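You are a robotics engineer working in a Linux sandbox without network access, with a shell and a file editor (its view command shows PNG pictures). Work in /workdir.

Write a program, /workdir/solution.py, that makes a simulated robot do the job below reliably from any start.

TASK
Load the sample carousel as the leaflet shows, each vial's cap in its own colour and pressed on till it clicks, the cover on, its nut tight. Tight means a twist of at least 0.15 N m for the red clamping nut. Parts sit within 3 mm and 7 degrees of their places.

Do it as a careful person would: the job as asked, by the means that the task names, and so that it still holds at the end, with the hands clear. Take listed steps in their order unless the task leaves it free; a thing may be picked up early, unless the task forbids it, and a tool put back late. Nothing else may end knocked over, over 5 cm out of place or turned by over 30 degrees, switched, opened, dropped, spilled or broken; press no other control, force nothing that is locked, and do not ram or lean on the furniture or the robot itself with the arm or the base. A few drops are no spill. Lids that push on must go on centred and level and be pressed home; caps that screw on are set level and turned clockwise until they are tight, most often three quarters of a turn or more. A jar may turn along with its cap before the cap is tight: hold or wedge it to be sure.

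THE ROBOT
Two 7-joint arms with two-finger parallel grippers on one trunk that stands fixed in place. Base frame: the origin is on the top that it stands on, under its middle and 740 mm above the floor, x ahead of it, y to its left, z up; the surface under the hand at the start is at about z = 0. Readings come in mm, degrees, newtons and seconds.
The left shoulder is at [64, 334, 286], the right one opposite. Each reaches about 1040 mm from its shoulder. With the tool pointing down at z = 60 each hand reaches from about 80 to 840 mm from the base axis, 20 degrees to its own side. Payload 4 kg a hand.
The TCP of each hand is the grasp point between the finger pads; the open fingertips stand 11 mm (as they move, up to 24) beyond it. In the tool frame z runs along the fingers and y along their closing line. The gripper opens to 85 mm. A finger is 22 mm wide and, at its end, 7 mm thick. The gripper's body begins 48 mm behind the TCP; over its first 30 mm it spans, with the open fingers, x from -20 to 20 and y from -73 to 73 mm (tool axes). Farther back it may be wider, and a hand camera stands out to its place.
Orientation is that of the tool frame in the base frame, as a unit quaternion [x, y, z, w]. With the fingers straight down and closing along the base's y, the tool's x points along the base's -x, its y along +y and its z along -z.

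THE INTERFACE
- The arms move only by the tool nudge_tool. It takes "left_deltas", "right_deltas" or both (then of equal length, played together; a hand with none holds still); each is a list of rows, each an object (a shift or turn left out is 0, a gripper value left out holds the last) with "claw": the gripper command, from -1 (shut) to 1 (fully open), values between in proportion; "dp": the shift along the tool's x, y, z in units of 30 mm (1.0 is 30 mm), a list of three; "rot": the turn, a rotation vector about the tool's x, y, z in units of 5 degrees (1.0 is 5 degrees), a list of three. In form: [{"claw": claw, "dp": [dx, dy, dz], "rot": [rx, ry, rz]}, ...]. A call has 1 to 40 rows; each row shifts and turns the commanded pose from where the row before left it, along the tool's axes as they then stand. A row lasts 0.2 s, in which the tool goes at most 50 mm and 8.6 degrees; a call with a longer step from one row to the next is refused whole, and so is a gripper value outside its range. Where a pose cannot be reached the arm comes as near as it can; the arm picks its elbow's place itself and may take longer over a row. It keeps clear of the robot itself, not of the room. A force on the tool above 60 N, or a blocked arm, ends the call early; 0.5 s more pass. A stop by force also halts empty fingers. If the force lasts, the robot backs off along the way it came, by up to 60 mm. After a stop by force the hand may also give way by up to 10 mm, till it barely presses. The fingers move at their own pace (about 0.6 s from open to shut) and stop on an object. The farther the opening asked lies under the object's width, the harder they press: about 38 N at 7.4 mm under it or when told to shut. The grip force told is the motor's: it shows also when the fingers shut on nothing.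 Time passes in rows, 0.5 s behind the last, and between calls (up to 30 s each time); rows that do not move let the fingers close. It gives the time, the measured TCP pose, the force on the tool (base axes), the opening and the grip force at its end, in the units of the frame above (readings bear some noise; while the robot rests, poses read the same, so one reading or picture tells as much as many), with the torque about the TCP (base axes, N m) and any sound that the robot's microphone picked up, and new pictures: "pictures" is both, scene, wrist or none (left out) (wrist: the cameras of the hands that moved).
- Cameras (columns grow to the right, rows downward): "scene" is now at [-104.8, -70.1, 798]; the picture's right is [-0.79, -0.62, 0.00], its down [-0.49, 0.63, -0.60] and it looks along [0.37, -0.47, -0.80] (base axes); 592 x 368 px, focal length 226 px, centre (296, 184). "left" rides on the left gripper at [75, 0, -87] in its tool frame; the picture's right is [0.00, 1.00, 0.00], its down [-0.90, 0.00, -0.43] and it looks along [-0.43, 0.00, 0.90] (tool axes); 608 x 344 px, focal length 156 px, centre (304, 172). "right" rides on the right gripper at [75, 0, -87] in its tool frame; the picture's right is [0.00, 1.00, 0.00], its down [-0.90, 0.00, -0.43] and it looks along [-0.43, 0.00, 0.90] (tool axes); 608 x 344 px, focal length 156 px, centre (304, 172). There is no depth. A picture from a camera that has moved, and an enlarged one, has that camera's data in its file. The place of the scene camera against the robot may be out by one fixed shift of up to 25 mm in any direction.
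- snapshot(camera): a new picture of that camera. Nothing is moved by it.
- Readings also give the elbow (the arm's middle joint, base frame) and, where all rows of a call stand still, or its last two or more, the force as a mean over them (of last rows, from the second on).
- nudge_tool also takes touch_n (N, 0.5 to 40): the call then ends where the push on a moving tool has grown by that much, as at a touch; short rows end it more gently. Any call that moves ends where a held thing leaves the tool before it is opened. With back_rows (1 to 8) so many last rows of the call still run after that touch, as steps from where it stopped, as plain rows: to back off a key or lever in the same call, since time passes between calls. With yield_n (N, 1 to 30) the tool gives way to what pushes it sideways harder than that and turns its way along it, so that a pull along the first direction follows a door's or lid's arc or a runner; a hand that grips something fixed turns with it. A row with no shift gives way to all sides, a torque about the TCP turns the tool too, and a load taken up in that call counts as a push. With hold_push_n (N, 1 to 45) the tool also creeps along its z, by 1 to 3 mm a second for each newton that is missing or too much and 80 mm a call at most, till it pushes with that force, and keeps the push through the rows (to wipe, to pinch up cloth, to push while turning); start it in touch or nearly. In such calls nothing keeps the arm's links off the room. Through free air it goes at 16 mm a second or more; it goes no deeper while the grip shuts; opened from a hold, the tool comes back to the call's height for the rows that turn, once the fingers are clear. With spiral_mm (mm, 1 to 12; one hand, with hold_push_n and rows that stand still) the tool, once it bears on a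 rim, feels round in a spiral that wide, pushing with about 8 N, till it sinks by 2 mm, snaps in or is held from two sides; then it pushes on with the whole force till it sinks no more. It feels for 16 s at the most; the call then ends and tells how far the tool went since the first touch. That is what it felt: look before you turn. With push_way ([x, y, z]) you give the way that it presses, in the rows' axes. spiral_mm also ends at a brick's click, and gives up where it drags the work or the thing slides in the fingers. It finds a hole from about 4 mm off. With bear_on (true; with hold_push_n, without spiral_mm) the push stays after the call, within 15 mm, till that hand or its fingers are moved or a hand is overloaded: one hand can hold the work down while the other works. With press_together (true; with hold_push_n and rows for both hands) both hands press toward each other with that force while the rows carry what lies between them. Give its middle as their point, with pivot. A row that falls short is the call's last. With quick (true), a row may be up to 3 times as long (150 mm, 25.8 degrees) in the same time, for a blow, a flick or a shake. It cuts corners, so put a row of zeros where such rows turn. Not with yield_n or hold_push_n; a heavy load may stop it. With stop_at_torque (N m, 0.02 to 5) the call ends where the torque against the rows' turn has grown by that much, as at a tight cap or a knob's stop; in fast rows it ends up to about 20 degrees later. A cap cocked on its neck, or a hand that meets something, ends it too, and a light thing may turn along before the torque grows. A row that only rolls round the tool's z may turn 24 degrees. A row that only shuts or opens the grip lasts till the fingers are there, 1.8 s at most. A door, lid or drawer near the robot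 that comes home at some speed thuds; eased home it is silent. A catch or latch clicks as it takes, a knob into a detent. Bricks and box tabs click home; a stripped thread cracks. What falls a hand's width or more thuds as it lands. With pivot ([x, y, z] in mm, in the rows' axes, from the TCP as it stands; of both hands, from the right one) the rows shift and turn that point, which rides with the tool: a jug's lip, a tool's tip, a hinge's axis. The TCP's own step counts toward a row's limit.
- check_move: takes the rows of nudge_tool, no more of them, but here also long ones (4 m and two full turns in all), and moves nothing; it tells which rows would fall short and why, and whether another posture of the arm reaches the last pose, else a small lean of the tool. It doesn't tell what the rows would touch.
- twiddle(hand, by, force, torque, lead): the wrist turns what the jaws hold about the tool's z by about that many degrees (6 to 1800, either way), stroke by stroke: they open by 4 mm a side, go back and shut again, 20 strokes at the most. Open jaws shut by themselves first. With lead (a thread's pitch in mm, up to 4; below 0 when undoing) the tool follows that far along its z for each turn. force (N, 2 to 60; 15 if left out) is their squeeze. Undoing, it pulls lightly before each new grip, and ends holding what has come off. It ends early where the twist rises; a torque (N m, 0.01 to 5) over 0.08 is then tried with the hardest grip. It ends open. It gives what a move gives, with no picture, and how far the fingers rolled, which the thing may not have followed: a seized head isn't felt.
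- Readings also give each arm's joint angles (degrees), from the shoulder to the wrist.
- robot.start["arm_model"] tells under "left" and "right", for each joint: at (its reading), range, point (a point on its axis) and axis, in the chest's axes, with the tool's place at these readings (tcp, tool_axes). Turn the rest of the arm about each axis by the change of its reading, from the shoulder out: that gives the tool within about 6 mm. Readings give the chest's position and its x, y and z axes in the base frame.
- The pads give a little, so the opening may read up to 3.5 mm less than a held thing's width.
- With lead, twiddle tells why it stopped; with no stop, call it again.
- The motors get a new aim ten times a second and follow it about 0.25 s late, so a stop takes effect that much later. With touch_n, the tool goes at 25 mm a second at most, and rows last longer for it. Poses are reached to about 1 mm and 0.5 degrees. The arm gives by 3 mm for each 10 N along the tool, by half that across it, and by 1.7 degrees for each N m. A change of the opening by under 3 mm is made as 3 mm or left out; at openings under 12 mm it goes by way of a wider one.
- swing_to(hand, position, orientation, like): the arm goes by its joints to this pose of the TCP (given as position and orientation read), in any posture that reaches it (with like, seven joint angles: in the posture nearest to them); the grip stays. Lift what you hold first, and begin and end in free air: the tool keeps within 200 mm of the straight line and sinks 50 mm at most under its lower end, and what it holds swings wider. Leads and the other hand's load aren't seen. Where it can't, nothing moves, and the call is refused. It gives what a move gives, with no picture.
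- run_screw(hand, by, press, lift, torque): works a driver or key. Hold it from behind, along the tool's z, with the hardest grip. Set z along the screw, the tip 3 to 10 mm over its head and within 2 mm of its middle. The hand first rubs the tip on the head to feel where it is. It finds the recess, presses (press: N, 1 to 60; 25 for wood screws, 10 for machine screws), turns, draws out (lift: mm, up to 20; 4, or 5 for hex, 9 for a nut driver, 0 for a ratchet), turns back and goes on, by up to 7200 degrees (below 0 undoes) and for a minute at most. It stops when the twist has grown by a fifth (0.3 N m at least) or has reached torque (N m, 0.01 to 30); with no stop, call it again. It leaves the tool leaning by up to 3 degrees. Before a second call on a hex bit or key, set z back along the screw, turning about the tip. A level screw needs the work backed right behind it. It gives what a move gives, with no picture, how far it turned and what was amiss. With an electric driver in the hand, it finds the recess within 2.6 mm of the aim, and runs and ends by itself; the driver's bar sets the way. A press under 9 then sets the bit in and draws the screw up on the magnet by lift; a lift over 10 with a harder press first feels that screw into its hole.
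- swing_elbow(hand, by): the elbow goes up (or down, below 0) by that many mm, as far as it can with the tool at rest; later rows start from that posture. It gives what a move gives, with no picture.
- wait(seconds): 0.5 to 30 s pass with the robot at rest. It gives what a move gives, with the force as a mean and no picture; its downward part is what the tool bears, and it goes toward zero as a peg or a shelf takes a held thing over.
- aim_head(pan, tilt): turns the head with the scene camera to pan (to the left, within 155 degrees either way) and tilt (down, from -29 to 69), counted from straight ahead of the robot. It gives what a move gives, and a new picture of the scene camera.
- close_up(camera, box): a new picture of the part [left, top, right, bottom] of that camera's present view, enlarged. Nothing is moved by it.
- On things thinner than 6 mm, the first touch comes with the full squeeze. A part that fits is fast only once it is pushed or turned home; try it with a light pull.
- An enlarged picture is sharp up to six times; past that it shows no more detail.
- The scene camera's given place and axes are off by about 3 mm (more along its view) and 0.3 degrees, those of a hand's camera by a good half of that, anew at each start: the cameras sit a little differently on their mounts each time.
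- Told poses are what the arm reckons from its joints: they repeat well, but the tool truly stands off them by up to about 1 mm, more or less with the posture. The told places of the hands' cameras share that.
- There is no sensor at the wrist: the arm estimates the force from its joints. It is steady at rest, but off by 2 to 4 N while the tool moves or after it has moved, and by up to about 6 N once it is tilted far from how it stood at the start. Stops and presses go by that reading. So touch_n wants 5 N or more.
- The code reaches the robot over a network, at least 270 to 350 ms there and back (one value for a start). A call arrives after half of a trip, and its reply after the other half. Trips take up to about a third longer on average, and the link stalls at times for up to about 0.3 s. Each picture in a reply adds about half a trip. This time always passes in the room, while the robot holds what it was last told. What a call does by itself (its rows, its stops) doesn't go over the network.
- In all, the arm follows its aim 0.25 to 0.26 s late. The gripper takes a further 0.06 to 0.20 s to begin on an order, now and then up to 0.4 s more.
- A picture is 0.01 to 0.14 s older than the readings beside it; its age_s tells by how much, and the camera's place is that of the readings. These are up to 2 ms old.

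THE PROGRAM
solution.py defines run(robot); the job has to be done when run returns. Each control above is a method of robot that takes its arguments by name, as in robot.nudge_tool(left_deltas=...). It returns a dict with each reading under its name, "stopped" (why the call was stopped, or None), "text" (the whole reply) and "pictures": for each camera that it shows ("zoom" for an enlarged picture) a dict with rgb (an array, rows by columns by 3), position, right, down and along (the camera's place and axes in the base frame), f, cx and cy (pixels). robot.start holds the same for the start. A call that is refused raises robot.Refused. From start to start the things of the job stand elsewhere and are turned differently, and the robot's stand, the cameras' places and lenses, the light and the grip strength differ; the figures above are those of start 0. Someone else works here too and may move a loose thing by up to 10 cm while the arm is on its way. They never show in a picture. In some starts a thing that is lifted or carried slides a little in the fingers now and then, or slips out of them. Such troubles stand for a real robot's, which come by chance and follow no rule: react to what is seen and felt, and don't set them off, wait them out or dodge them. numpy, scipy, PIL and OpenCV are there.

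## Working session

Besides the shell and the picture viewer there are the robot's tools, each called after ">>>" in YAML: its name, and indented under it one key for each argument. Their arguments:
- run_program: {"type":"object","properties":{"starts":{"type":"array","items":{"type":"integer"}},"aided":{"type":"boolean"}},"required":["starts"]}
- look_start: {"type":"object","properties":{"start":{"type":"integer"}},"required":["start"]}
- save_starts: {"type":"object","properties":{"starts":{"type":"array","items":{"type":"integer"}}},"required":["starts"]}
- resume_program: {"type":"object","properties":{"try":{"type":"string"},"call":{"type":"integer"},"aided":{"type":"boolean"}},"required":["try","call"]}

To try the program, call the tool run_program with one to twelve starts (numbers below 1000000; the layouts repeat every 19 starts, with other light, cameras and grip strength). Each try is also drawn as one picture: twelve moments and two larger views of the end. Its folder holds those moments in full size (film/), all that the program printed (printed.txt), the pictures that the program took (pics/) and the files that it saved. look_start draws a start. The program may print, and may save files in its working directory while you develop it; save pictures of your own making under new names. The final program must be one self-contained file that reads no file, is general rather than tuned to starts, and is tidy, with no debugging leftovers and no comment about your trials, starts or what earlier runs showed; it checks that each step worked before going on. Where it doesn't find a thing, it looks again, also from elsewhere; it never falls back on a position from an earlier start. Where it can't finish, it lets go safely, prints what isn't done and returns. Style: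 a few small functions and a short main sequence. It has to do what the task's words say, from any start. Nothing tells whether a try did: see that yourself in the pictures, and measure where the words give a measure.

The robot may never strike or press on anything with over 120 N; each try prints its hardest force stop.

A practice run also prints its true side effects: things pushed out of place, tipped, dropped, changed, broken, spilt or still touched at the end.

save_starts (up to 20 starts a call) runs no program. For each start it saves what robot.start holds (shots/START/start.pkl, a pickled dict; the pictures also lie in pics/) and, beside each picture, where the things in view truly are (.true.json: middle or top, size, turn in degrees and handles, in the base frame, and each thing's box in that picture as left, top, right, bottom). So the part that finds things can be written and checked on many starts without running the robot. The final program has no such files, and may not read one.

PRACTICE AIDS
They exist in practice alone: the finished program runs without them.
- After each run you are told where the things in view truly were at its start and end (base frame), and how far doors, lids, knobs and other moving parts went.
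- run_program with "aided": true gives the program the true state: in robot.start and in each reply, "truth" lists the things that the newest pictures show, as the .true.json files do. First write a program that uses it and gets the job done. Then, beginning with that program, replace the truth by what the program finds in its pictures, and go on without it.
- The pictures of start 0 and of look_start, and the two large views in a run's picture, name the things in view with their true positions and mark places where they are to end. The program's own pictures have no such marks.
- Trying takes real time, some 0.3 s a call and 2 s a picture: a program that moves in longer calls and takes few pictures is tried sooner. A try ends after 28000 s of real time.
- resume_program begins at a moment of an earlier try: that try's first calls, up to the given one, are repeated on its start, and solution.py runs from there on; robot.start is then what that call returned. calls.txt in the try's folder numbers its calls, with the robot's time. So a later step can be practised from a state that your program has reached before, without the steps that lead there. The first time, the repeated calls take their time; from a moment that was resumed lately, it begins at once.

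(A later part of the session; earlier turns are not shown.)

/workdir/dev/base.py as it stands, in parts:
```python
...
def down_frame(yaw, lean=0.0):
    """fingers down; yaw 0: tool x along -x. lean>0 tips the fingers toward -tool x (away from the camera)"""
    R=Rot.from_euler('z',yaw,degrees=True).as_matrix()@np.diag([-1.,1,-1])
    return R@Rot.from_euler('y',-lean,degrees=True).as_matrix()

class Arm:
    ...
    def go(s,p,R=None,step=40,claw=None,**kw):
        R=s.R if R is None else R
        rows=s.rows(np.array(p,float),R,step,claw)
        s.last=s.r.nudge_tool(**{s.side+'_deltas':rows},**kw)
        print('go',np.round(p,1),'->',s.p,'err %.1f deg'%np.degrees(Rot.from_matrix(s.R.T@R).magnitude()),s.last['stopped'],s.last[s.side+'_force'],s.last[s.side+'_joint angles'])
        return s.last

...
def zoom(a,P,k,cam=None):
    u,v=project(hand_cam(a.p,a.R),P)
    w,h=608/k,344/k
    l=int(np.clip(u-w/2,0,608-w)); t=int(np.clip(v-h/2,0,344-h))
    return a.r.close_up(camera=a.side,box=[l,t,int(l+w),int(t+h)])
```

>>> run_program:
  starts: [10,11,12,13,14,15,16,17,18]
  aided: true

```text
start 10: the program ran to its end; ended at 19 s after 14 calls; force stops 0; side effects: none; picture: runs/006_start10/film.png
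truly, at the start (base frame, mm): sample carousel middle [489.0, -503.0, 50.0], turned -114.0 degrees; white vial middle [282.0, -215.0, 24.0], turned 90.0 degrees; blue vial middle [299.0, -302.0, 30.0], turned -44.0 degrees; blue vial middle [330.0, -396.0, 30.0], turned -44.0 degrees; orange vial middle [267.0, -335.0, 30.0], turned -44.0 degrees; green vial middle [394.0, -394.0, 30.0], turned -44.0 degrees; orange vial middle [331.0, -332.0, 30.0], turned -44.0 degrees; orange vial middle [362.0, -363.0, 30.0], turned -44.0 degrees; carousel cover middle [627.0, -668.0, 23.0], turned 141.0 degrees; white snap cap middle [297.0, -430.0, 12.0], turned 136.0 degrees; blue snap cap middle [203.0, -400.0, 12.0], turned 136.0 degrees; blue snap cap middle [190.0, -346.0, 6.0], turned 47.0 degrees; orange snap cap middle [307.0, -525.0, 9.0], turned 158.0 degrees; green snap cap middle [163.0, -377.0, 6.0], turned 45.0 degrees; orange snap cap middle [246.0, -250.0, 6.0], turned 46.0 degrees; orange snap cap middle [328.0, -461.0, 12.0], turned 136.0 degrees
truly, at the end (base frame, mm): sample carousel middle [489.0, -503.0, 50.0], turned -114.0 degrees; white vial middle [282.0, -215.0, 24.0], turned 90.0 degrees; blue vial middle [299.0, -302.0, 30.0], turned -44.0 degrees; blue vial middle [330.0, -396.0, 30.0], turned -44.0 degrees; orange vial middle [267.0, -335.0, 30.0], turned -44.0 degrees; green vial middle [394.0, -394.0, 30.0], turned -44.0 degrees; orange vial middle [331.0, -332.0, 30.0], turned -44.0 degrees; orange vial middle [362.0, -363.0, 30.0], turned -44.0 degrees; carousel cover middle [627.0, -668.0, 23.0], turned 141.0 degrees; white snap cap middle [297.0, -430.0, 12.0], turned 136.0 degrees; blue snap cap middle [203.0, -400.0, 12.0],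 turned 136.0 degrees; blue snap cap middle [190.0, -346.0, 6.0], turned 47.0 degrees; orange snap cap middle [307.0, -525.0, 9.0], turned 158.0 degrees; green snap cap middle [163.0, -377.0, 6.0], turned 45.0 degrees; orange snap cap middle [246.0, -250.0, 6.0], turned 46.0 degrees; orange snap cap middle [328.0, -461.0, 12.0], turned 136.0 degrees

start 11: the program ran to its end; ended at 21 s after 14 calls; force stops 0; side effects: none; picture: runs/006_start11/film.png
truly, at the start (base frame, mm): sample carousel middle [465.0, -665.0, 50.0], turned -125.0 degrees; white vial middle [377.0, -419.0, 30.0], turned -45.0 degrees; blue vial middle [425.0, -317.0, 11.0], turned 138.0 degrees; blue vial middle [408.0, -450.0, 30.0], turned -45.0 degrees; orange vial middle [345.0, -309.0, 24.0], turned 117.0 degrees; green vial middle [472.0, -449.0, 30.0], turned -45.0 degrees; orange vial middle [307.0, -333.0, 24.0], turned 126.0 degrees; orange vial middle [441.0, -418.0, 30.0], turned -45.0 degrees; carousel cover middle [663.0, -762.0, 23.0], turned 143.0 degrees; white snap cap middle [374.0, -484.0, 12.0], turned 135.0 degrees; blue snap cap middle [281.0, -453.0, 12.0], turned 135.0 degrees; blue snap cap middle [343.0, -453.0, 12.0], turned 135.0 degrees; orange snap cap middle [357.0, -552.0, 12.0], turned -132.0 degrees; green snap cap middle [302.0, -511.0, 11.0], turned 95.0 degrees; orange snap cap middle [291.0, -404.0, 11.0], turned -84.0 degrees; orange snap cap middle [405.0, -516.0, 12.0], turned 135.0 degrees
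truly, at the end (base frame, mm): sample carousel middle [465.0, -665.0, 50.0], turned -125.0 degrees; white vial middle [377.0, -419.0, 30.0], turned -45.0 degrees; blue vial middle [425.0, -317.0, 11.0], turned 138.0 degrees; blue vial middle [408.0, -450.0, 30.0], turned -45.0 degrees; orange vial middle [345.0, -309.0, 24.0], turned 117.0 degrees; green vial middle [472.0, -449.0, 30.0], turned -45.0 degrees; orange vial middle [307.0, -333.0, 24.0], turned 126.0 degrees; orange vial middle [441.0, -418.0, 30.0], turned -45.0 degrees; carousel cover middle [663.0, -762.0, 23.0], turned 143.0 degrees; white snap cap middle [374.0, -484.0, 12.0], turned 135.0 degrees; blue snap cap middle [281.0, -453.0, 12.0], turned 135.0 degrees; blue snap cap middle [343.0, -453.0, 12.0], turned 135.0 degrees; orange snap cap middle [357.0, -552.0, 12.0], turned -132.0 degrees; green snap cap middle [302.0, -511.0, 11.0], turned 95.0 degrees; orange snap cap middle [291.0, -404.0, 11.0], turned -84.0 degrees; orange snap cap middle [405.0, -516.0, 12.0], turned 135.0 degrees

start 12: the program ran to its end; ended at 22 s after 14 calls; force stops 0; side effects: none; picture: runs/006_start12/film.png
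truly, at the start (base frame, mm): sample carousel middle [555.0, -579.0, 50.0], turned -128.0 degrees; white vial middle [377.0, -419.0, 30.0], turned -45.0 degrees; blue vial middle [378.0, -356.0, 30.0], turned -45.0 degrees; blue vial middle [408.0, -450.0, 30.0], turned -45.0 degrees; orange vial middle [274.0, -380.0, 24.0], turned -39.0 degrees; green vial middle [472.0, -449.0, 30.0], turned -45.0 degrees; orange vial middle [409.0, -387.0, 30.0], turned -45.0 degrees; orange vial middle [441.0, -418.0, 30.0], turned -45.0 degrees; carousel cover middle [670.0, -733.0, 23.0], turned 137.0 degrees; white snap cap middle [374.0, -484.0, 12.0], turned 135.0 degrees; blue snap cap middle [281.0, -453.0, 12.0], turned 135.0 degrees; blue snap cap middle [343.0, -453.0, 12.0], turned 135.0 degrees; orange snap cap middle [339.0, -554.0, 10.0], turned -23.0 degrees; green snap cap middle [312.0, -484.0, 12.0], turned 135.0 degrees; orange snap cap middle [345.0, -317.0, 6.0], turned -164.0 degrees; orange snap cap middle [405.0, -515.0, 12.0], turned 135.0 degrees
truly, at the end (base frame, mm): sample carousel middle [555.0, -579.0, 50.0], turned -128.0 degrees; white vial middle [377.0, -419.0, 30.0], turned -45.0 degrees; blue vial middle [378.0, -356.0, 30.0], turned -45.0 degrees; blue vial middle [408.0, -450.0, 30.0], turned -45.0 degrees; orange vial middle [274.0, -380.0, 24.0], turned -39.0 degrees; green vial middle [472.0, -449.0, 30.0], turned -45.0 degrees; orange vial middle [409.0, -387.0, 30.0], turned -45.0 degrees; orange vial middle [441.0, -418.0, 30.0], turned -45.0 degrees; carousel cover middle [670.0, -733.0, 23.0], turned 137.0 degrees; white snap cap middle [374.0, -484.0, 12.0], turned 135.0 degrees; blue snap cap middle [281.0, -453.0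, 12.0], turned 135.0 degrees; blue snap cap middle [343.0, -453.0, 12.0], turned 135.0 degrees; orange snap cap middle [339.0, -554.0, 10.0], turned -23.0 degrees; green snap cap middle [312.0, -484.0, 12.0], turned 135.0 degrees; orange snap cap middle [345.0, -317.0, 6.0], turned -164.0 degrees; orange snap cap middle [405.0, -515.0, 12.0], turned 135.0 degrees

start 13: the program ran to its end; ended at 20 s after 14 calls; force stops 0; side effects: none; picture: runs/006_start13/film.png
truly, at the start (base frame, mm): sample carousel middle [502.0, -623.0, 50.0], turned -51.0 degrees; white vial middle [377.0, -419.0, 30.0], turned -45.0 degrees; blue vial middle [295.0, -361.0, 24.0], turned 176.0 degrees; blue vial middle [414.0, -502.0, 27.0], turned 97.0 degrees; orange vial middle [346.0, -388.0, 30.0], turned -45.0 degrees; green vial middle [471.0, -449.0, 30.0], turned -45.0 degrees; orange vial middle [412.0, -307.0, 11.0], turned 132.0 degrees; orange vial middle [441.0, -418.0, 30.0], turned -45.0 degrees; carousel cover middle [648.0, -771.0, 23.0], turned 141.0 degrees; white snap cap middle [374.0, -484.0, 12.0], turned 135.0 degrees; blue snap cap middle [244.0, -446.0, 9.0], turned -22.0 degrees; blue snap cap middle [344.0, -331.0, 6.0], turned 45.0 degrees; orange snap cap middle [378.0, -579.0, 10.0], turned 14.0 degrees; green snap cap middle [312.0, -484.0, 12.0], turned 135.0 degrees; orange snap cap middle [312.0, -422.0, 12.0], turned 135.0 degrees; orange snap cap middle [250.0, -391.0, 6.0], turned 125.0 degrees
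truly, at the end (base frame, mm): sample carousel middle [502.0, -623.0, 50.0], turned -51.0 degrees; white vial middle [377.0, -419.0, 30.0], turned -45.0 degrees; blue vial middle [295.0, -361.0, 24.0], turned 176.0 degrees; blue vial middle [414.0, -502.0, 27.0], turned 97.0 degrees; orange vial middle [346.0, -388.0, 30.0], turned -45.0 degrees; green vial middle [471.0, -449.0, 30.0], turned -45.0 degrees; orange vial middle [412.0, -307.0, 11.0], turned 132.0 degrees; orange vial middle [441.0, -418.0, 30.0], turned -45.0 degrees; carousel cover middle [648.0, -771.0, 23.0], turned 141.0 degrees; white snap cap middle [374.0, -484.0, 12.0], turned 135.0 degrees; blue snap cap middle [244.0, -446.0, 9.0], turned -22.0 degrees; blue snap cap middle [344.0, -331.0, 6.0], turned 45.0 degrees; orange snap cap middle [378.0, -579.0, 10.0], turned 14.0 degrees; green snap cap middle [312.0, -484.0, 12.0], turned 135.0 degrees; orange snap cap middle [312.0, -422.0, 12.0], turned 135.0 degrees; orange snap cap middle [250.0, -391.0, 6.0], turned 125.0 degrees

start 14: the program ran to its end; ended at 20 s after 14 calls; force stops 0; side effects: none; picture: runs/006_start14/film.png
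truly, at the start (base frame, mm): sample carousel middle [526.0, -602.0, 50.0], turned 97.0 degrees; white vial middle [254.0, -390.0, 24.0], turned -97.0 degrees; blue vial middle [299.0, -348.0, 24.0], turned -65.0 degrees; blue vial middle [408.0, -450.0, 30.0], turned -45.0 degrees; orange vial middle [346.0, -388.0, 30.0], turned -45.0 degrees; green vial middle [472.0, -449.0, 30.0], turned -45.0 degrees; orange vial middle [409.0, -387.0, 30.0], turned -45.0 degrees; orange vial middle [441.0, -418.0, 30.0], turned -45.0 degrees; carousel cover middle [702.0, -766.0, 23.0], turned 109.0 degrees; white snap cap middle [374.0, -484.0, 12.0], turned 135.0 degrees; blue snap cap middle [253.0, -449.0, 10.0], turned 33.0 degrees; blue snap cap middle [343.0, -453.0, 12.0], turned 135.0 degrees; orange snap cap middle [294.0, -509.0, 10.0], turned -117.0 degrees; green snap cap middle [366.0, -550.0, 12.0], turned 131.0 degrees; orange snap cap middle [312.0, -422.0, 12.0], turned 135.0 degrees; orange snap cap middle [352.0, -327.0, 6.0], turned -142.0 degrees
truly, at the end (base frame, mm): sample carousel middle [526.0, -602.0, 50.0], turned 97.0 degrees; white vial middle [254.0, -390.0, 24.0], turned -97.0 degrees; blue vial middle [299.0, -348.0, 24.0], turned -65.0 degrees; blue vial middle [408.0, -450.0, 30.0], turned -45.0 degrees; orange vial middle [346.0, -388.0, 30.0], turned -45.0 degrees; green vial middle [472.0, -449.0, 30.0], turned -45.0 degrees; orange vial middle [409.0, -387.0, 30.0], turned -45.0 degrees; orange vial middle [441.0, -418.0, 30.0], turned -45.0 degrees; carousel cover middle [702.0, -766.0, 23.0], turned 109.0 degrees; white snap cap middle [374.0, -484.0, 12.0], turned 135.0 degrees; blue snap cap middle [253.0, -449.0, 10.0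], turned 33.0 degrees; blue snap cap middle [343.0, -453.0, 12.0], turned 135.0 degrees; orange snap cap middle [294.0, -509.0, 10.0], turned -117.0 degrees; green snap cap middle [366.0, -550.0, 12.0], turned 131.0 degrees; orange snap cap middle [312.0, -422.0, 12.0], turned 135.0 degrees; orange snap cap middle [352.0, -327.0, 6.0], turned -142.0 degrees

start 15: the program ran to its end; ended at 20 s after 14 calls; force stops 0; side effects: none; picture: runs/006_start15/film.png
truly, at the start (base frame, mm): sample carousel middle [506.0, -622.0, 50.0], turned -48.0 degrees; white vial middle [377.0, -419.0, 30.0], turned -45.0 degrees; blue vial middle [290.0, -376.0, 11.0], turned 38.0 degrees; blue vial middle [408.0, -450.0, 30.0], turned -45.0 degrees; orange vial middle [305.0, -461.0, 30.0], turned -170.0 degrees; green vial middle [472.0, -449.0, 30.0], turned -45.0 degrees; orange vial middle [358.0, -308.0, 24.0], turned 36.0 degrees; orange vial middle [441.0, -418.0, 30.0], turned -45.0 degrees; carousel cover middle [637.0, -782.0, 23.0], turned 139.0 degrees; white snap cap middle [374.0, -484.0, 12.0], turned 135.0 degrees; blue snap cap middle [252.0, -470.0, 9.0], turned 83.0 degrees; blue snap cap middle [332.0, -340.0, 6.0], turned -134.0 degrees; orange snap cap middle [322.0, -532.0, 11.0], turned 114.0 degrees; green snap cap middle [382.0, -580.0, 9.0], turned 13.0 degrees; orange snap cap middle [439.0, -482.0, 13.0], turned -124.0 degrees; orange snap cap middle [405.0, -515.0, 12.0], turned 135.0 degrees
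truly, at the end (base frame, mm): sample carousel middle [506.0, -622.0, 50.0], turned -48.0 degrees; white vial middle [377.0, -419.0, 30.0], turned -45.0 degrees; blue vial middle [290.0, -376.0, 11.0], turned 38.0 degrees; blue vial middle [408.0, -450.0, 30.0], turned -45.0 degrees; orange vial middle [305.0, -461.0, 30.0], turned -170.0 degrees; green vial middle [472.0, -449.0, 30.0], turned -45.0 degrees; orange vial middle [358.0, -308.0, 24.0], turned 36.0 degrees; orange vial middle [441.0, -418.0, 30.0], turned -45.0 degrees; carousel cover middle [637.0, -782.0, 23.0], turned 139.0 degrees; white snap cap middle [374.0, -484.0, 12.0], turned 135.0 degrees; blue snap cap middle [332.0, -340.0, 6.0], turned -134.0 degrees; orange snap cap middle [322.0, -532.0, 11.0], turned 114.0 degrees; green snap cap middle [382.0, -580.0, 9.0], turned 13.0 degrees; orange snap cap middle [439.0, -482.0, 13.0], turned -124.0 degrees; orange snap cap middle [405.0, -515.0, 12.0], turned 135.0 degrees; red clamping nut middle [761.0, -853.0, 11.0], turned -33.0 degrees

start 16: the program ran to its end; ended at 20 s after 14 calls; force stops 0; side effects: none; picture: runs/006_start16/film.png
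truly, at the start (base frame, mm): sample carousel middle [479.0, -639.0, 50.0], turned 134.0 degrees; white vial middle [378.0, -423.0, 30.0], turned -44.0 degrees; blue vial middle [378.0, -359.0, 30.0], turned -44.0 degrees; blue vial middle [410.0, -453.0, 30.0], turned -44.0 degrees; orange vial middle [247.0, -393.0, 24.0], turned 92.0 degrees; green vial middle [473.0, -450.0, 30.0], turned -44.0 degrees; orange vial middle [410.0, -389.0, 30.0], turned -44.0 degrees; orange vial middle [337.0, -314.0, 24.0], turned 95.0 degrees; carousel cover middle [679.0, -719.0, 23.0], turned 142.0 degrees; white snap cap middle [377.0, -488.0, 12.0], turned 136.0 degrees; blue snap cap middle [283.0, -459.0, 12.0], turned 136.0 degrees; blue snap cap middle [345.0, -457.0, 12.0], turned 136.0 degrees; orange snap cap middle [358.0, -541.0, 12.0], turned 151.0 degrees; green snap cap middle [314.0, -489.0, 12.0], turned 136.0 degrees; orange snap cap middle [313.0, -427.0, 12.0], turned 136.0 degrees; orange snap cap middle [292.0, -366.0, 6.0], turned 68.0 degrees
truly, at the end (base frame, mm): sample carousel middle [479.0, -639.0, 50.0], turned 134.0 degrees; white vial middle [378.0, -423.0, 30.0], turned -44.0 degrees; blue vial middle [378.0, -359.0, 30.0], turned -44.0 degrees; blue vial middle [410.0, -453.0, 30.0], turned -44.0 degrees; orange vial middle [247.0, -393.0, 24.0], turned 92.0 degrees; green vial middle [473.0, -450.0, 30.0], turned -44.0 degrees; orange vial middle [410.0, -389.0, 30.0], turned -44.0 degrees; orange vial middle [337.0, -314.0, 24.0], turned 95.0 degrees; carousel cover middle [679.0, -719.0, 23.0], turned 142.0 degrees; white snap cap middle [377.0, -488.0, 12.0], turned 136.0 degrees; blue snap cap middle [283.0, -459.0, 12.0],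 turned 136.0 degrees; blue snap cap middle [345.0, -457.0, 12.0], turned 136.0 degrees; orange snap cap middle [358.0, -541.0, 12.0], turned 151.0 degrees; green snap cap middle [314.0, -489.0, 12.0], turned 136.0 degrees; orange snap cap middle [313.0, -427.0, 12.0], turned 136.0 degrees; orange snap cap middle [292.0, -366.0, 6.0], turned 68.0 degrees

start 17: the program ran to its end; ended at 20 s after 14 calls; force stops 0; side effects: none; picture: runs/006_start17/film.png
truly, at the start (base frame, mm): sample carousel middle [534.0, -592.0, 50.0], turned -35.0 degrees; white vial middle [323.0, -339.0, 24.0], turned -126.0 degrees; blue vial middle [296.0, -373.0, 24.0], turned -39.0 degrees; blue vial middle [407.0, -460.0, 30.0], turned -46.0 degrees; orange vial middle [346.0, -397.0, 30.0], turned -46.0 degrees; green vial middle [471.0, -459.0, 30.0], turned -46.0 degrees; orange vial middle [409.0, -397.0, 30.0], turned -46.0 degrees; orange vial middle [347.0, -297.0, 24.0], turned -164.0 degrees; carousel cover middle [656.0, -737.0, 23.0], turned 136.0 degrees; white snap cap middle [373.0, -494.0, 12.0], turned 134.0 degrees; blue snap cap middle [258.0, -476.0, 11.0], turned 93.0 degrees; blue snap cap middle [342.0, -462.0, 12.0], turned 134.0 degrees; orange snap cap middle [363.0, -587.0, 10.0], turned -11.0 degrees; green snap cap middle [311.0, -493.0, 12.0], turned 134.0 degrees; orange snap cap middle [251.0, -394.0, 6.0], turned -127.0 degrees; orange snap cap middle [404.0, -525.0, 12.0], turned 134.0 degrees
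truly, at the end (base frame, mm): sample carousel middle [534.0, -592.0, 50.0], turned -35.0 degrees; white vial middle [323.0, -339.0, 24.0], turned -126.0 degrees; blue vial middle [296.0, -373.0, 24.0], turned -39.0 degrees; blue vial middle [407.0, -460.0, 30.0], turned -46.0 degrees; orange vial middle [346.0, -397.0, 30.0], turned -46.0 degrees; green vial middle [471.0, -459.0, 30.0], turned -46.0 degrees; orange vial middle [409.0, -397.0, 30.0], turned -46.0 degrees; orange vial middle [347.0, -297.0, 24.0], turned -164.0 degrees; carousel cover middle [656.0, -737.0, 23.0], turned 136.0 degrees; white snap cap middle [373.0, -494.0, 12.0], turned 134.0 degrees; blue snap cap middle [258.0, -476.0, 11.0], turned 93.0 degrees; blue snap cap middle [342.0, -462.0, 12.0], turned 134.0 degrees; orange snap cap middle [363.0, -587.0, 10.0], turned -11.0 degrees; green snap cap middle [311.0, -493.0, 12.0], turned 134.0 degrees; orange snap cap middle [251.0, -394.0, 6.0], turned -127.0 degrees; orange snap cap middle [404.0, -525.0, 12.0], turned 134.0 degrees

start 18: the program ran to its end; ended at 20 s after 14 calls; force stops 0; side effects: none; picture: runs/006_start18/film.png
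truly, at the start (base frame, mm): sample carousel middle [471.0, -695.0, 50.0], turned -40.0 degrees; white vial middle [377.0, -490.0, 30.0], turned -45.0 degrees; blue vial middle [378.0, -426.0, 30.0], turned -45.0 degrees; blue vial middle [346.0, -364.0, 24.0], turned 164.0 degrees; orange vial middle [330.0, -541.0, 30.0], turned -9.0 degrees; green vial middle [472.0, -520.0, 30.0], turned -45.0 degrees; orange vial middle [409.0, -457.0, 30.0], turned -45.0 degrees; orange vial middle [441.0, -489.0, 30.0], turned -45.0 degrees; carousel cover middle [630.0, -826.0, 23.0], turned 115.0 degrees; white snap cap middle [280.0, -428.0, 6.0], turned 93.0 degrees; blue snap cap middle [281.0, -524.0, 12.0], turned 135.0 degrees; blue snap cap middle [247.0, -481.0, 6.0], turned -162.0 degrees; orange snap cap middle [303.0, -586.0, 10.0], turned 113.0 degrees; green snap cap middle [423.0, -419.0, 6.0], turned 43.0 degrees; orange snap cap middle [312.0, -493.0, 12.0], turned 135.0 degrees; orange snap cap middle [405.0, -586.0, 12.0], turned 135.0 degrees
truly, at the end (base frame, mm): sample carousel middle [471.0, -695.0, 50.0], turned -40.0 degrees; white vial middle [377.0, -490.0, 30.0], turned -45.0 degrees; blue vial middle [378.0, -426.0, 30.0], turned -45.0 degrees; blue vial middle [346.0, -364.0, 24.0], turned 164.0 degrees; orange vial middle [330.0, -541.0, 30.0], turned -9.0 degrees; green vial middle [472.0, -520.0, 30.0], turned -45.0 degrees; orange vial middle [409.0, -457.0, 30.0], turned -45.0 degrees; orange vial middle [441.0, -489.0, 30.0], turned -45.0 degrees; carousel cover middle [630.0, -826.0, 23.0], turned 115.0 degrees; white snap cap middle [280.0, -428.0, 6.0], turned 93.0 degrees; blue snap cap middle [281.0, -524.0, 12.0], turned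 135.0 degrees; blue snap cap middle [247.0, -481.0, 6.0], turned -162.0 degrees; orange snap cap middle [303.0, -586.0, 10.0], turned 113.0 degrees; green snap cap middle [423.0, -419.0, 6.0], turned 43.0 degrees; orange snap cap middle [312.0, -493.0, 12.0], turned 135.0 degrees; orange snap cap middle [405.0, -586.0, 12.0], turned 135.0 degrees
```

View /workdir/pics/m.png

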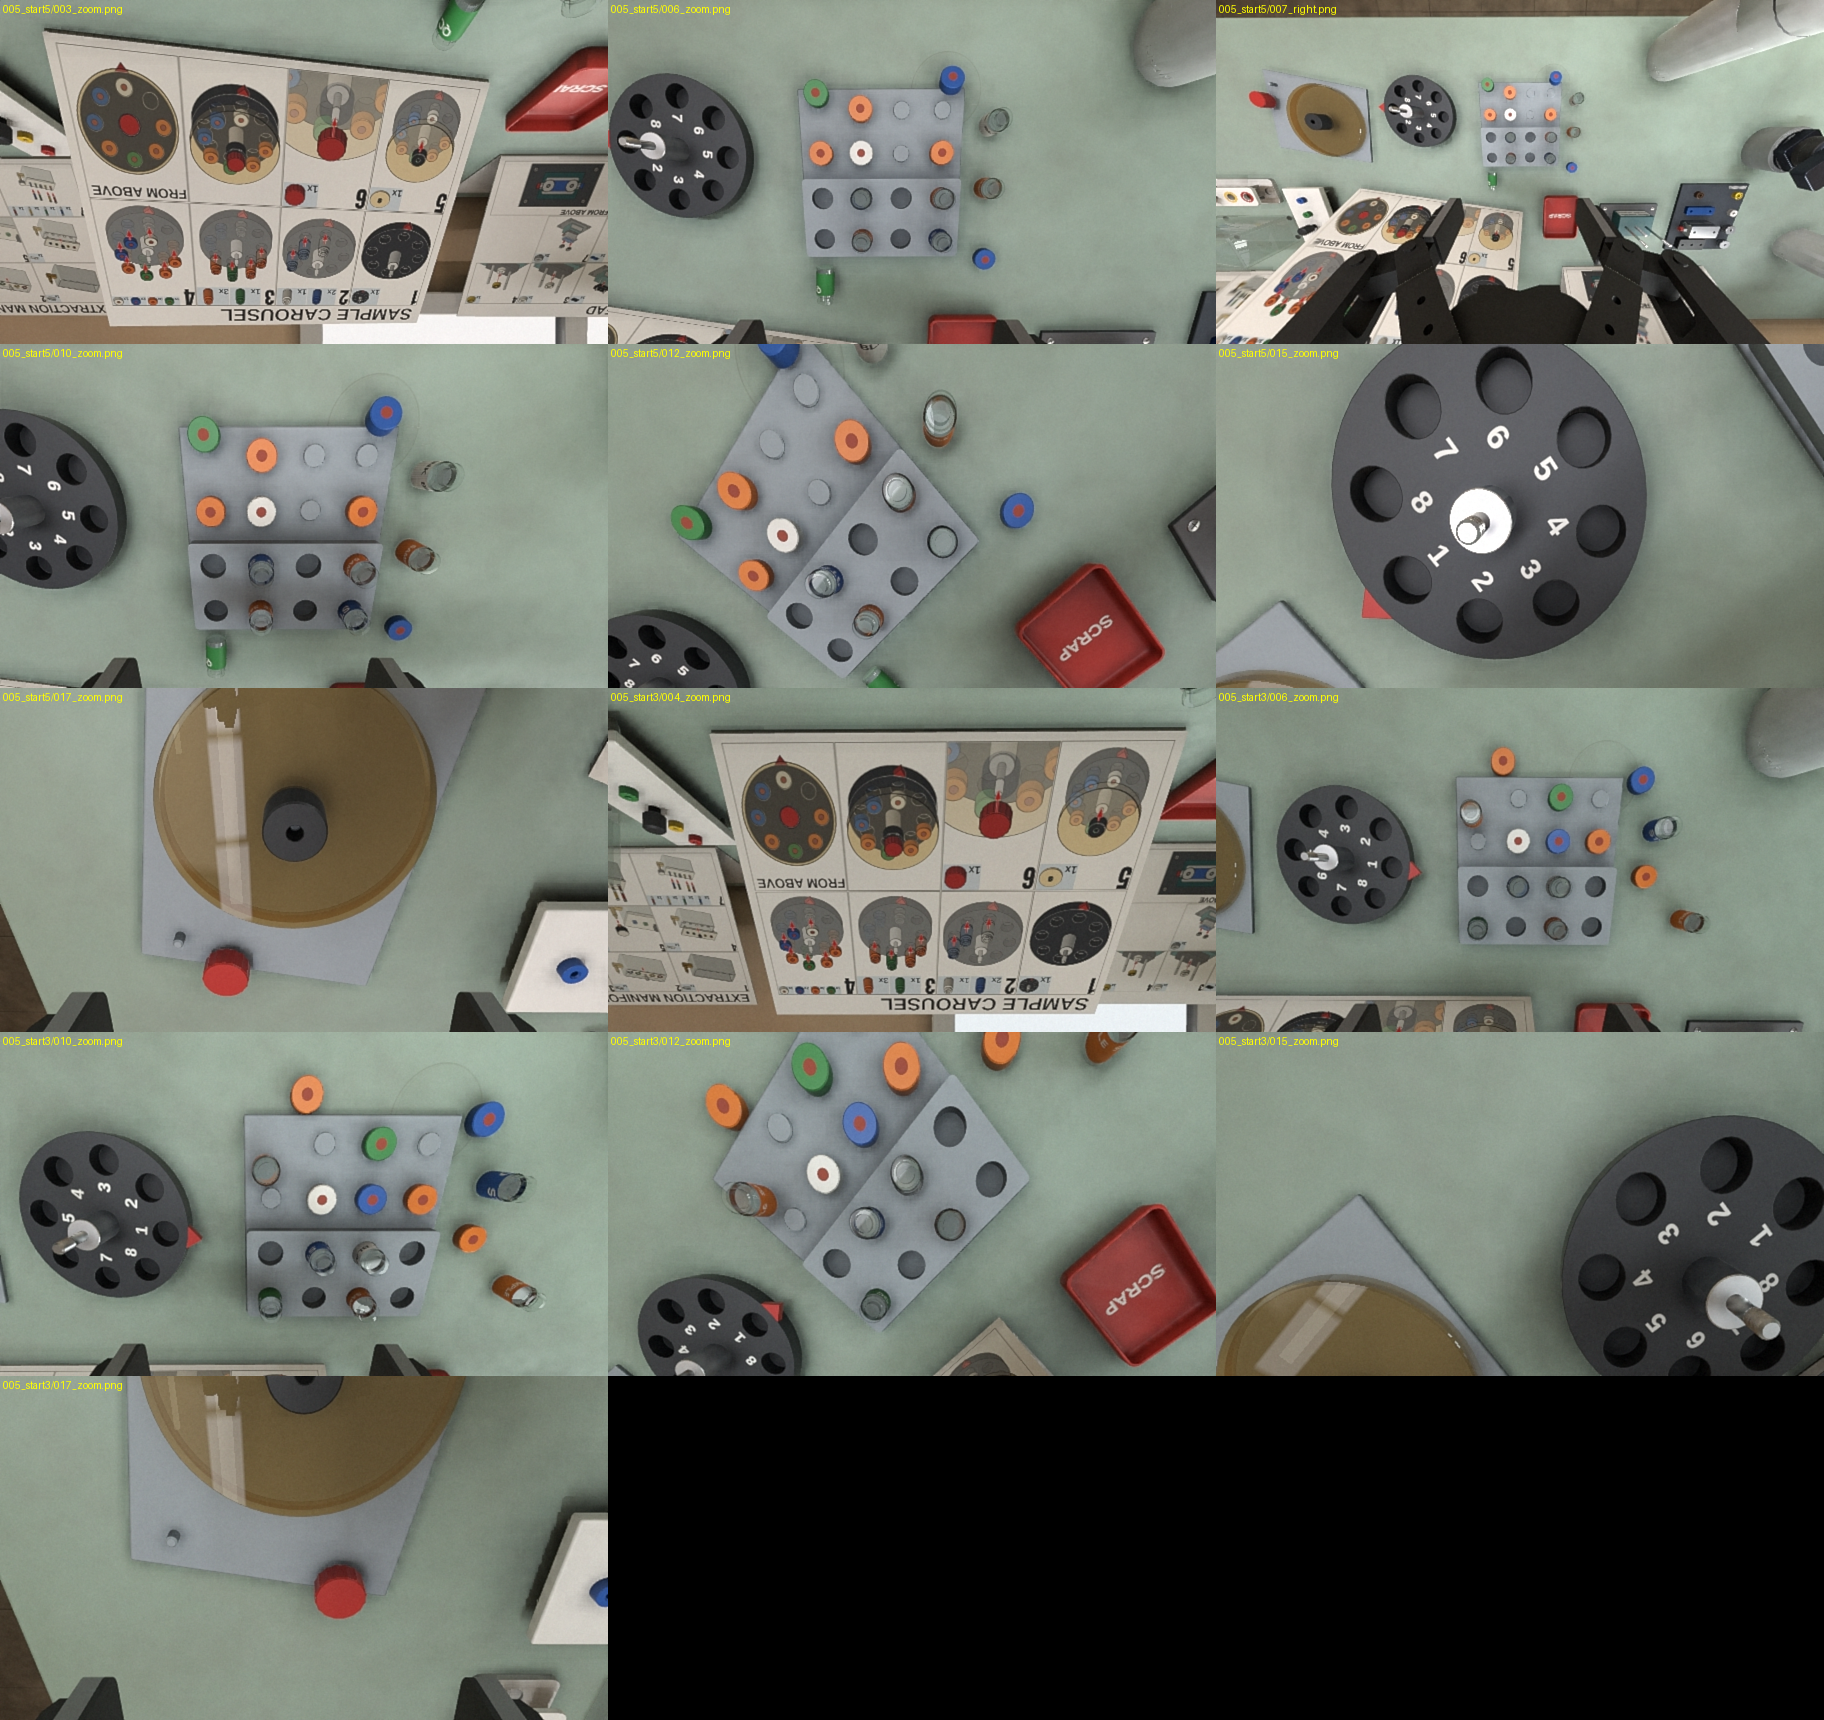

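```bash
cd /workdir; python3 - <<'E'
from PIL import Image, ImageDraw
import glob
W=Image.new('RGB',(380*5,215*4)); N=Image.new('RGB',(380*5,215*4)); V=Image.new('RGB',(400*5,300*4))
for k in range(19):
    fs=sorted(glob.glob(f'runs/00[56]_start{k}/pics/*zoom.png'))
    for M,i in ((W,0),(N,5)):
        im=Image.open(fs[i]).resize((380,215),Image.LANCZOS)
        if i==0: im=im.rotate(180)
        ImageDraw.Draw(im).text((3,3),str(k),fill=(255,255,0))
        M.paste(im,(380*(k%5),215*(k//5)))
    im=Image.open(fs[2]).crop((130,20,570,344)).resize((400,300),Image.LANCZOS); ImageDraw.Draw(im).text((3,3),str(k),fill=(255,255,0)); V.paste(im,(400*(k%5),300*(k//5)))
W.save('pics/leaf.png'); N.save('pics/nut.png'); V.save('pics/parts.png')
E
```

```text
(no output)
```

View /workdir/pics/leaf.png

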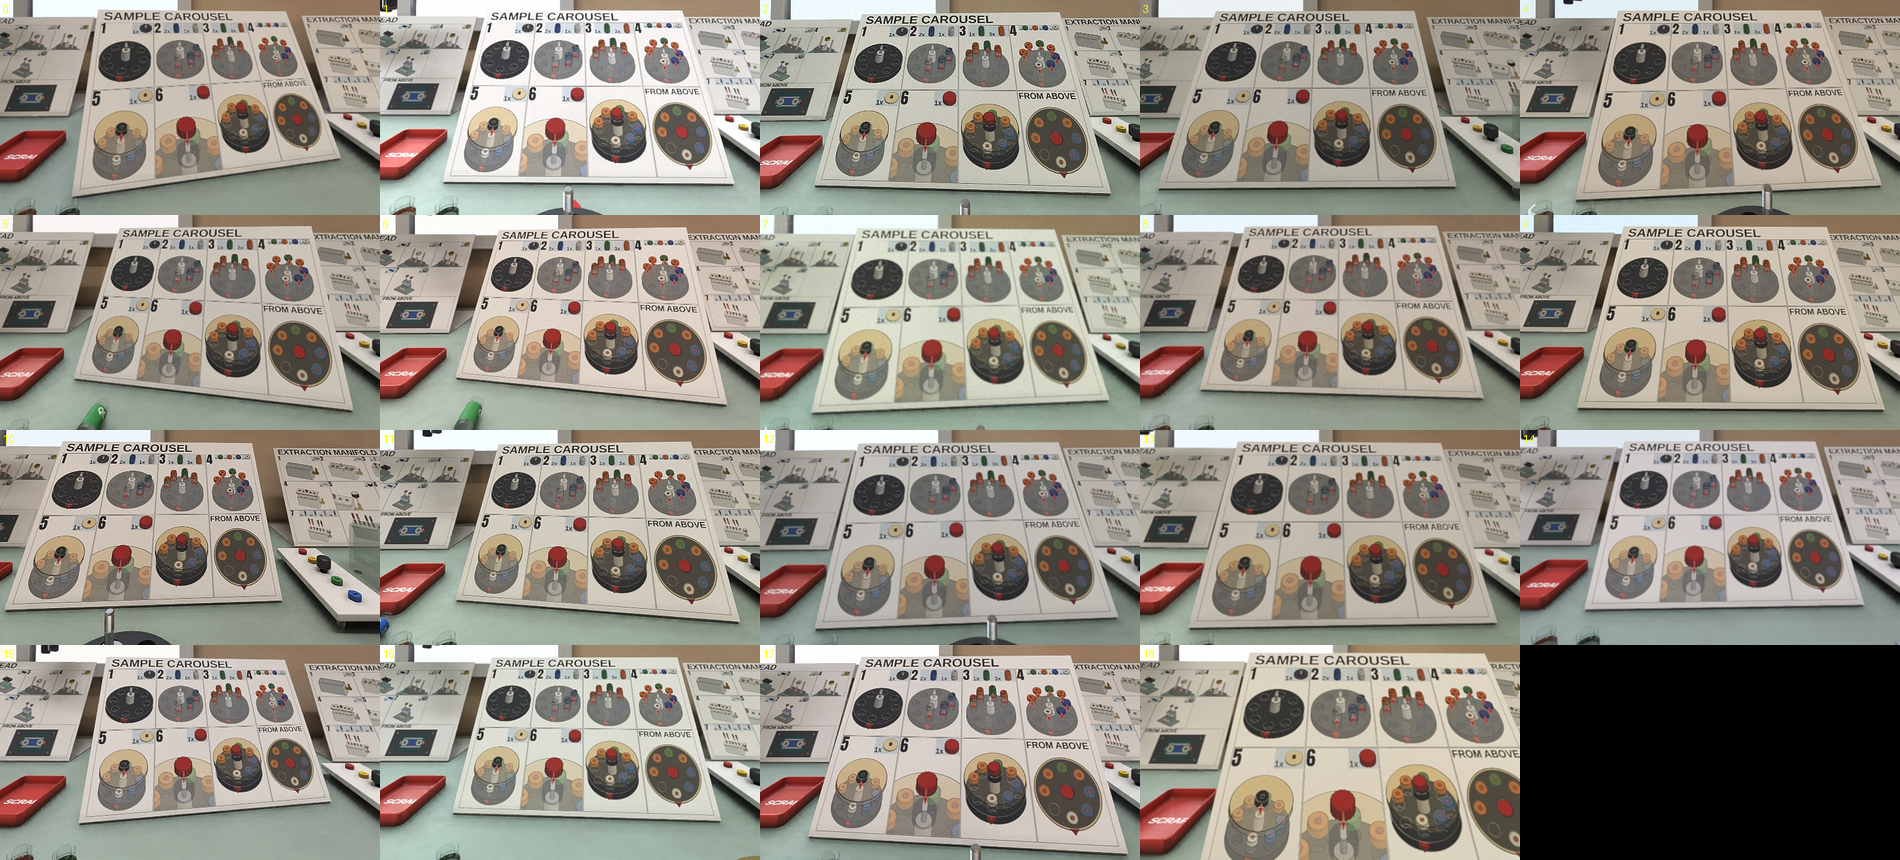

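View /workdir/pics/nut.png

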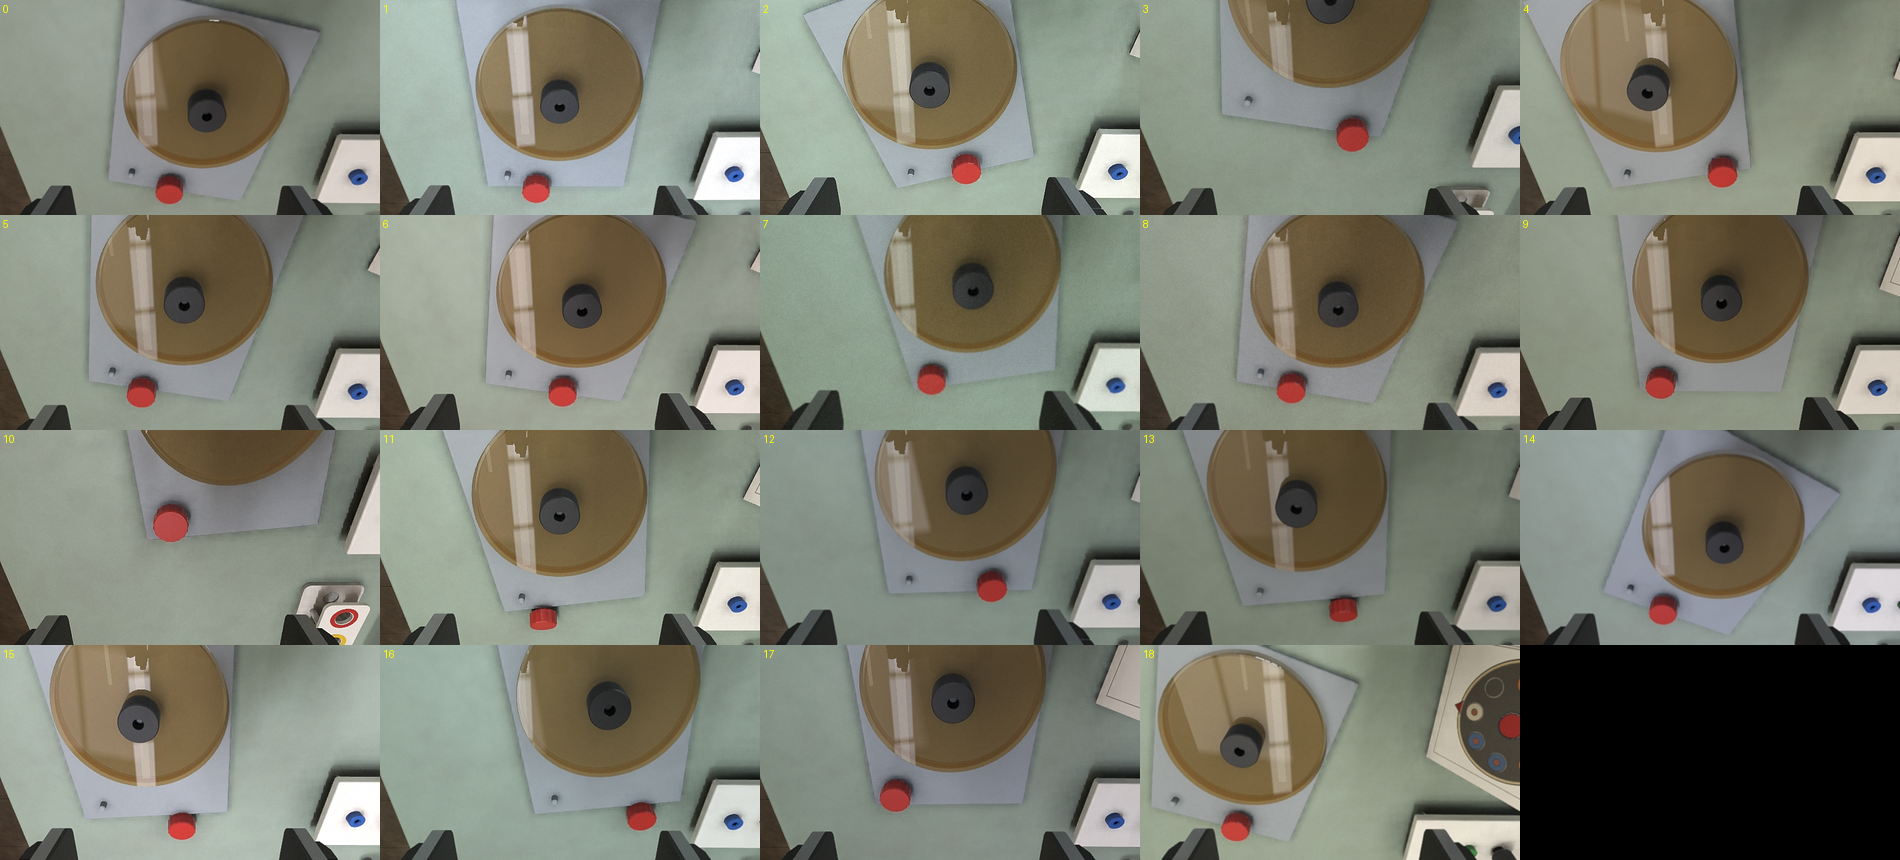

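View /workdir/pics/parts.png

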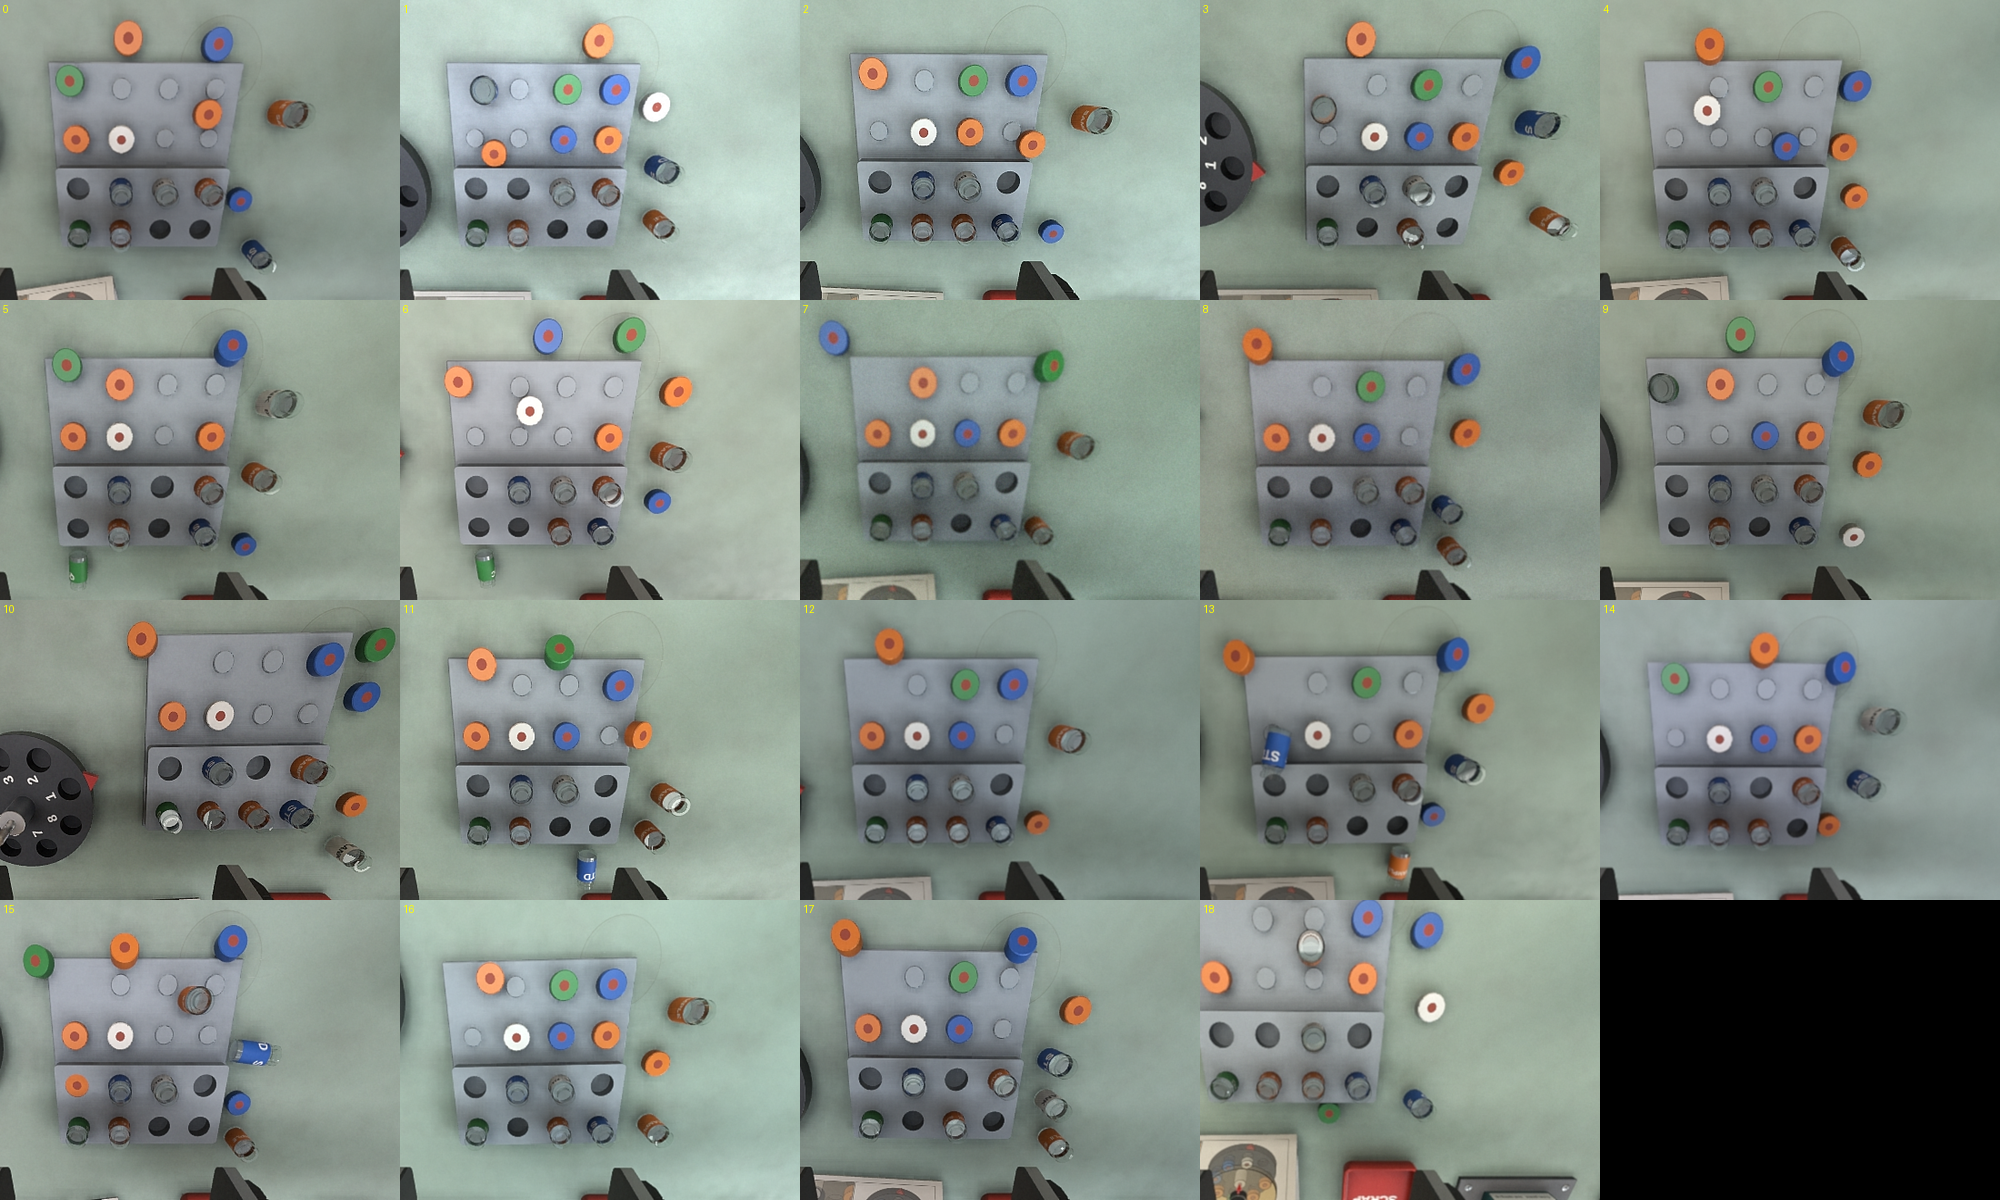

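```bash
cd /workdir; sed -i "s/^        print('go'/        print(file=open('log.txt','a'),*('go'/; s/s.last\[s.side+'_joint angles'\])$/s.last[s.side+'_joint angles']))/" dev/base.py; cat dev/base.py > solution.py; cat >> solution.py <<'E'
def run(robot):
    a=Arm(robot); l=Arm(robot,'left')
    def over(c,yaw,lean,P=None,k=None):
        R=down_frame(yaw,lean); a.go(np.array(c)-R@[75,0,-87.4],R)
        if P is not None: return zoom(a,P,k)
    over([400,-560,300],45,0)
    over([380,-560,150],45,20,[439,-482,20],6)   #0 cap in hole
    zoom(a,[305,-461,30],5)
    over([300,-560,120],45,40,[305,-461,30],4)
    zoom(a,[290,-376,11],6)
    zoom(a,[377,-419,30],6)
    over([380,-700,110],45,50,[506,-622,50],3)
    zoom(a,[506,-622,80],6)
    over([520,-800,150],0,50,[637,-782,20],4)
    over([600,-860,130],0,50,[761,-853,11],6)
    over([450,-600,300],45,0)
    # the other hand
    l.go([480,-200,250],down_frame(45,0),claw=-0.4)
    l.last=robot.wait(seconds=1); print(l.last['left_position'],l.last['left_orientation'],l.last['left_gripper_width'])
    over([450,-550,300],135,0)
    over([560,-500,330],135,50,[480,-200,330],2)
    zoom(a,[480,-200,260],5)
    l.go([480,-200,250],down_frame(-70,0)); print(l.last['left_position'],l.last['left_orientation'])
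    zoom(a,[480,-200,330],2)
    zoom(a,[480,-200,260],5)
E
```

```text
(no output)
```

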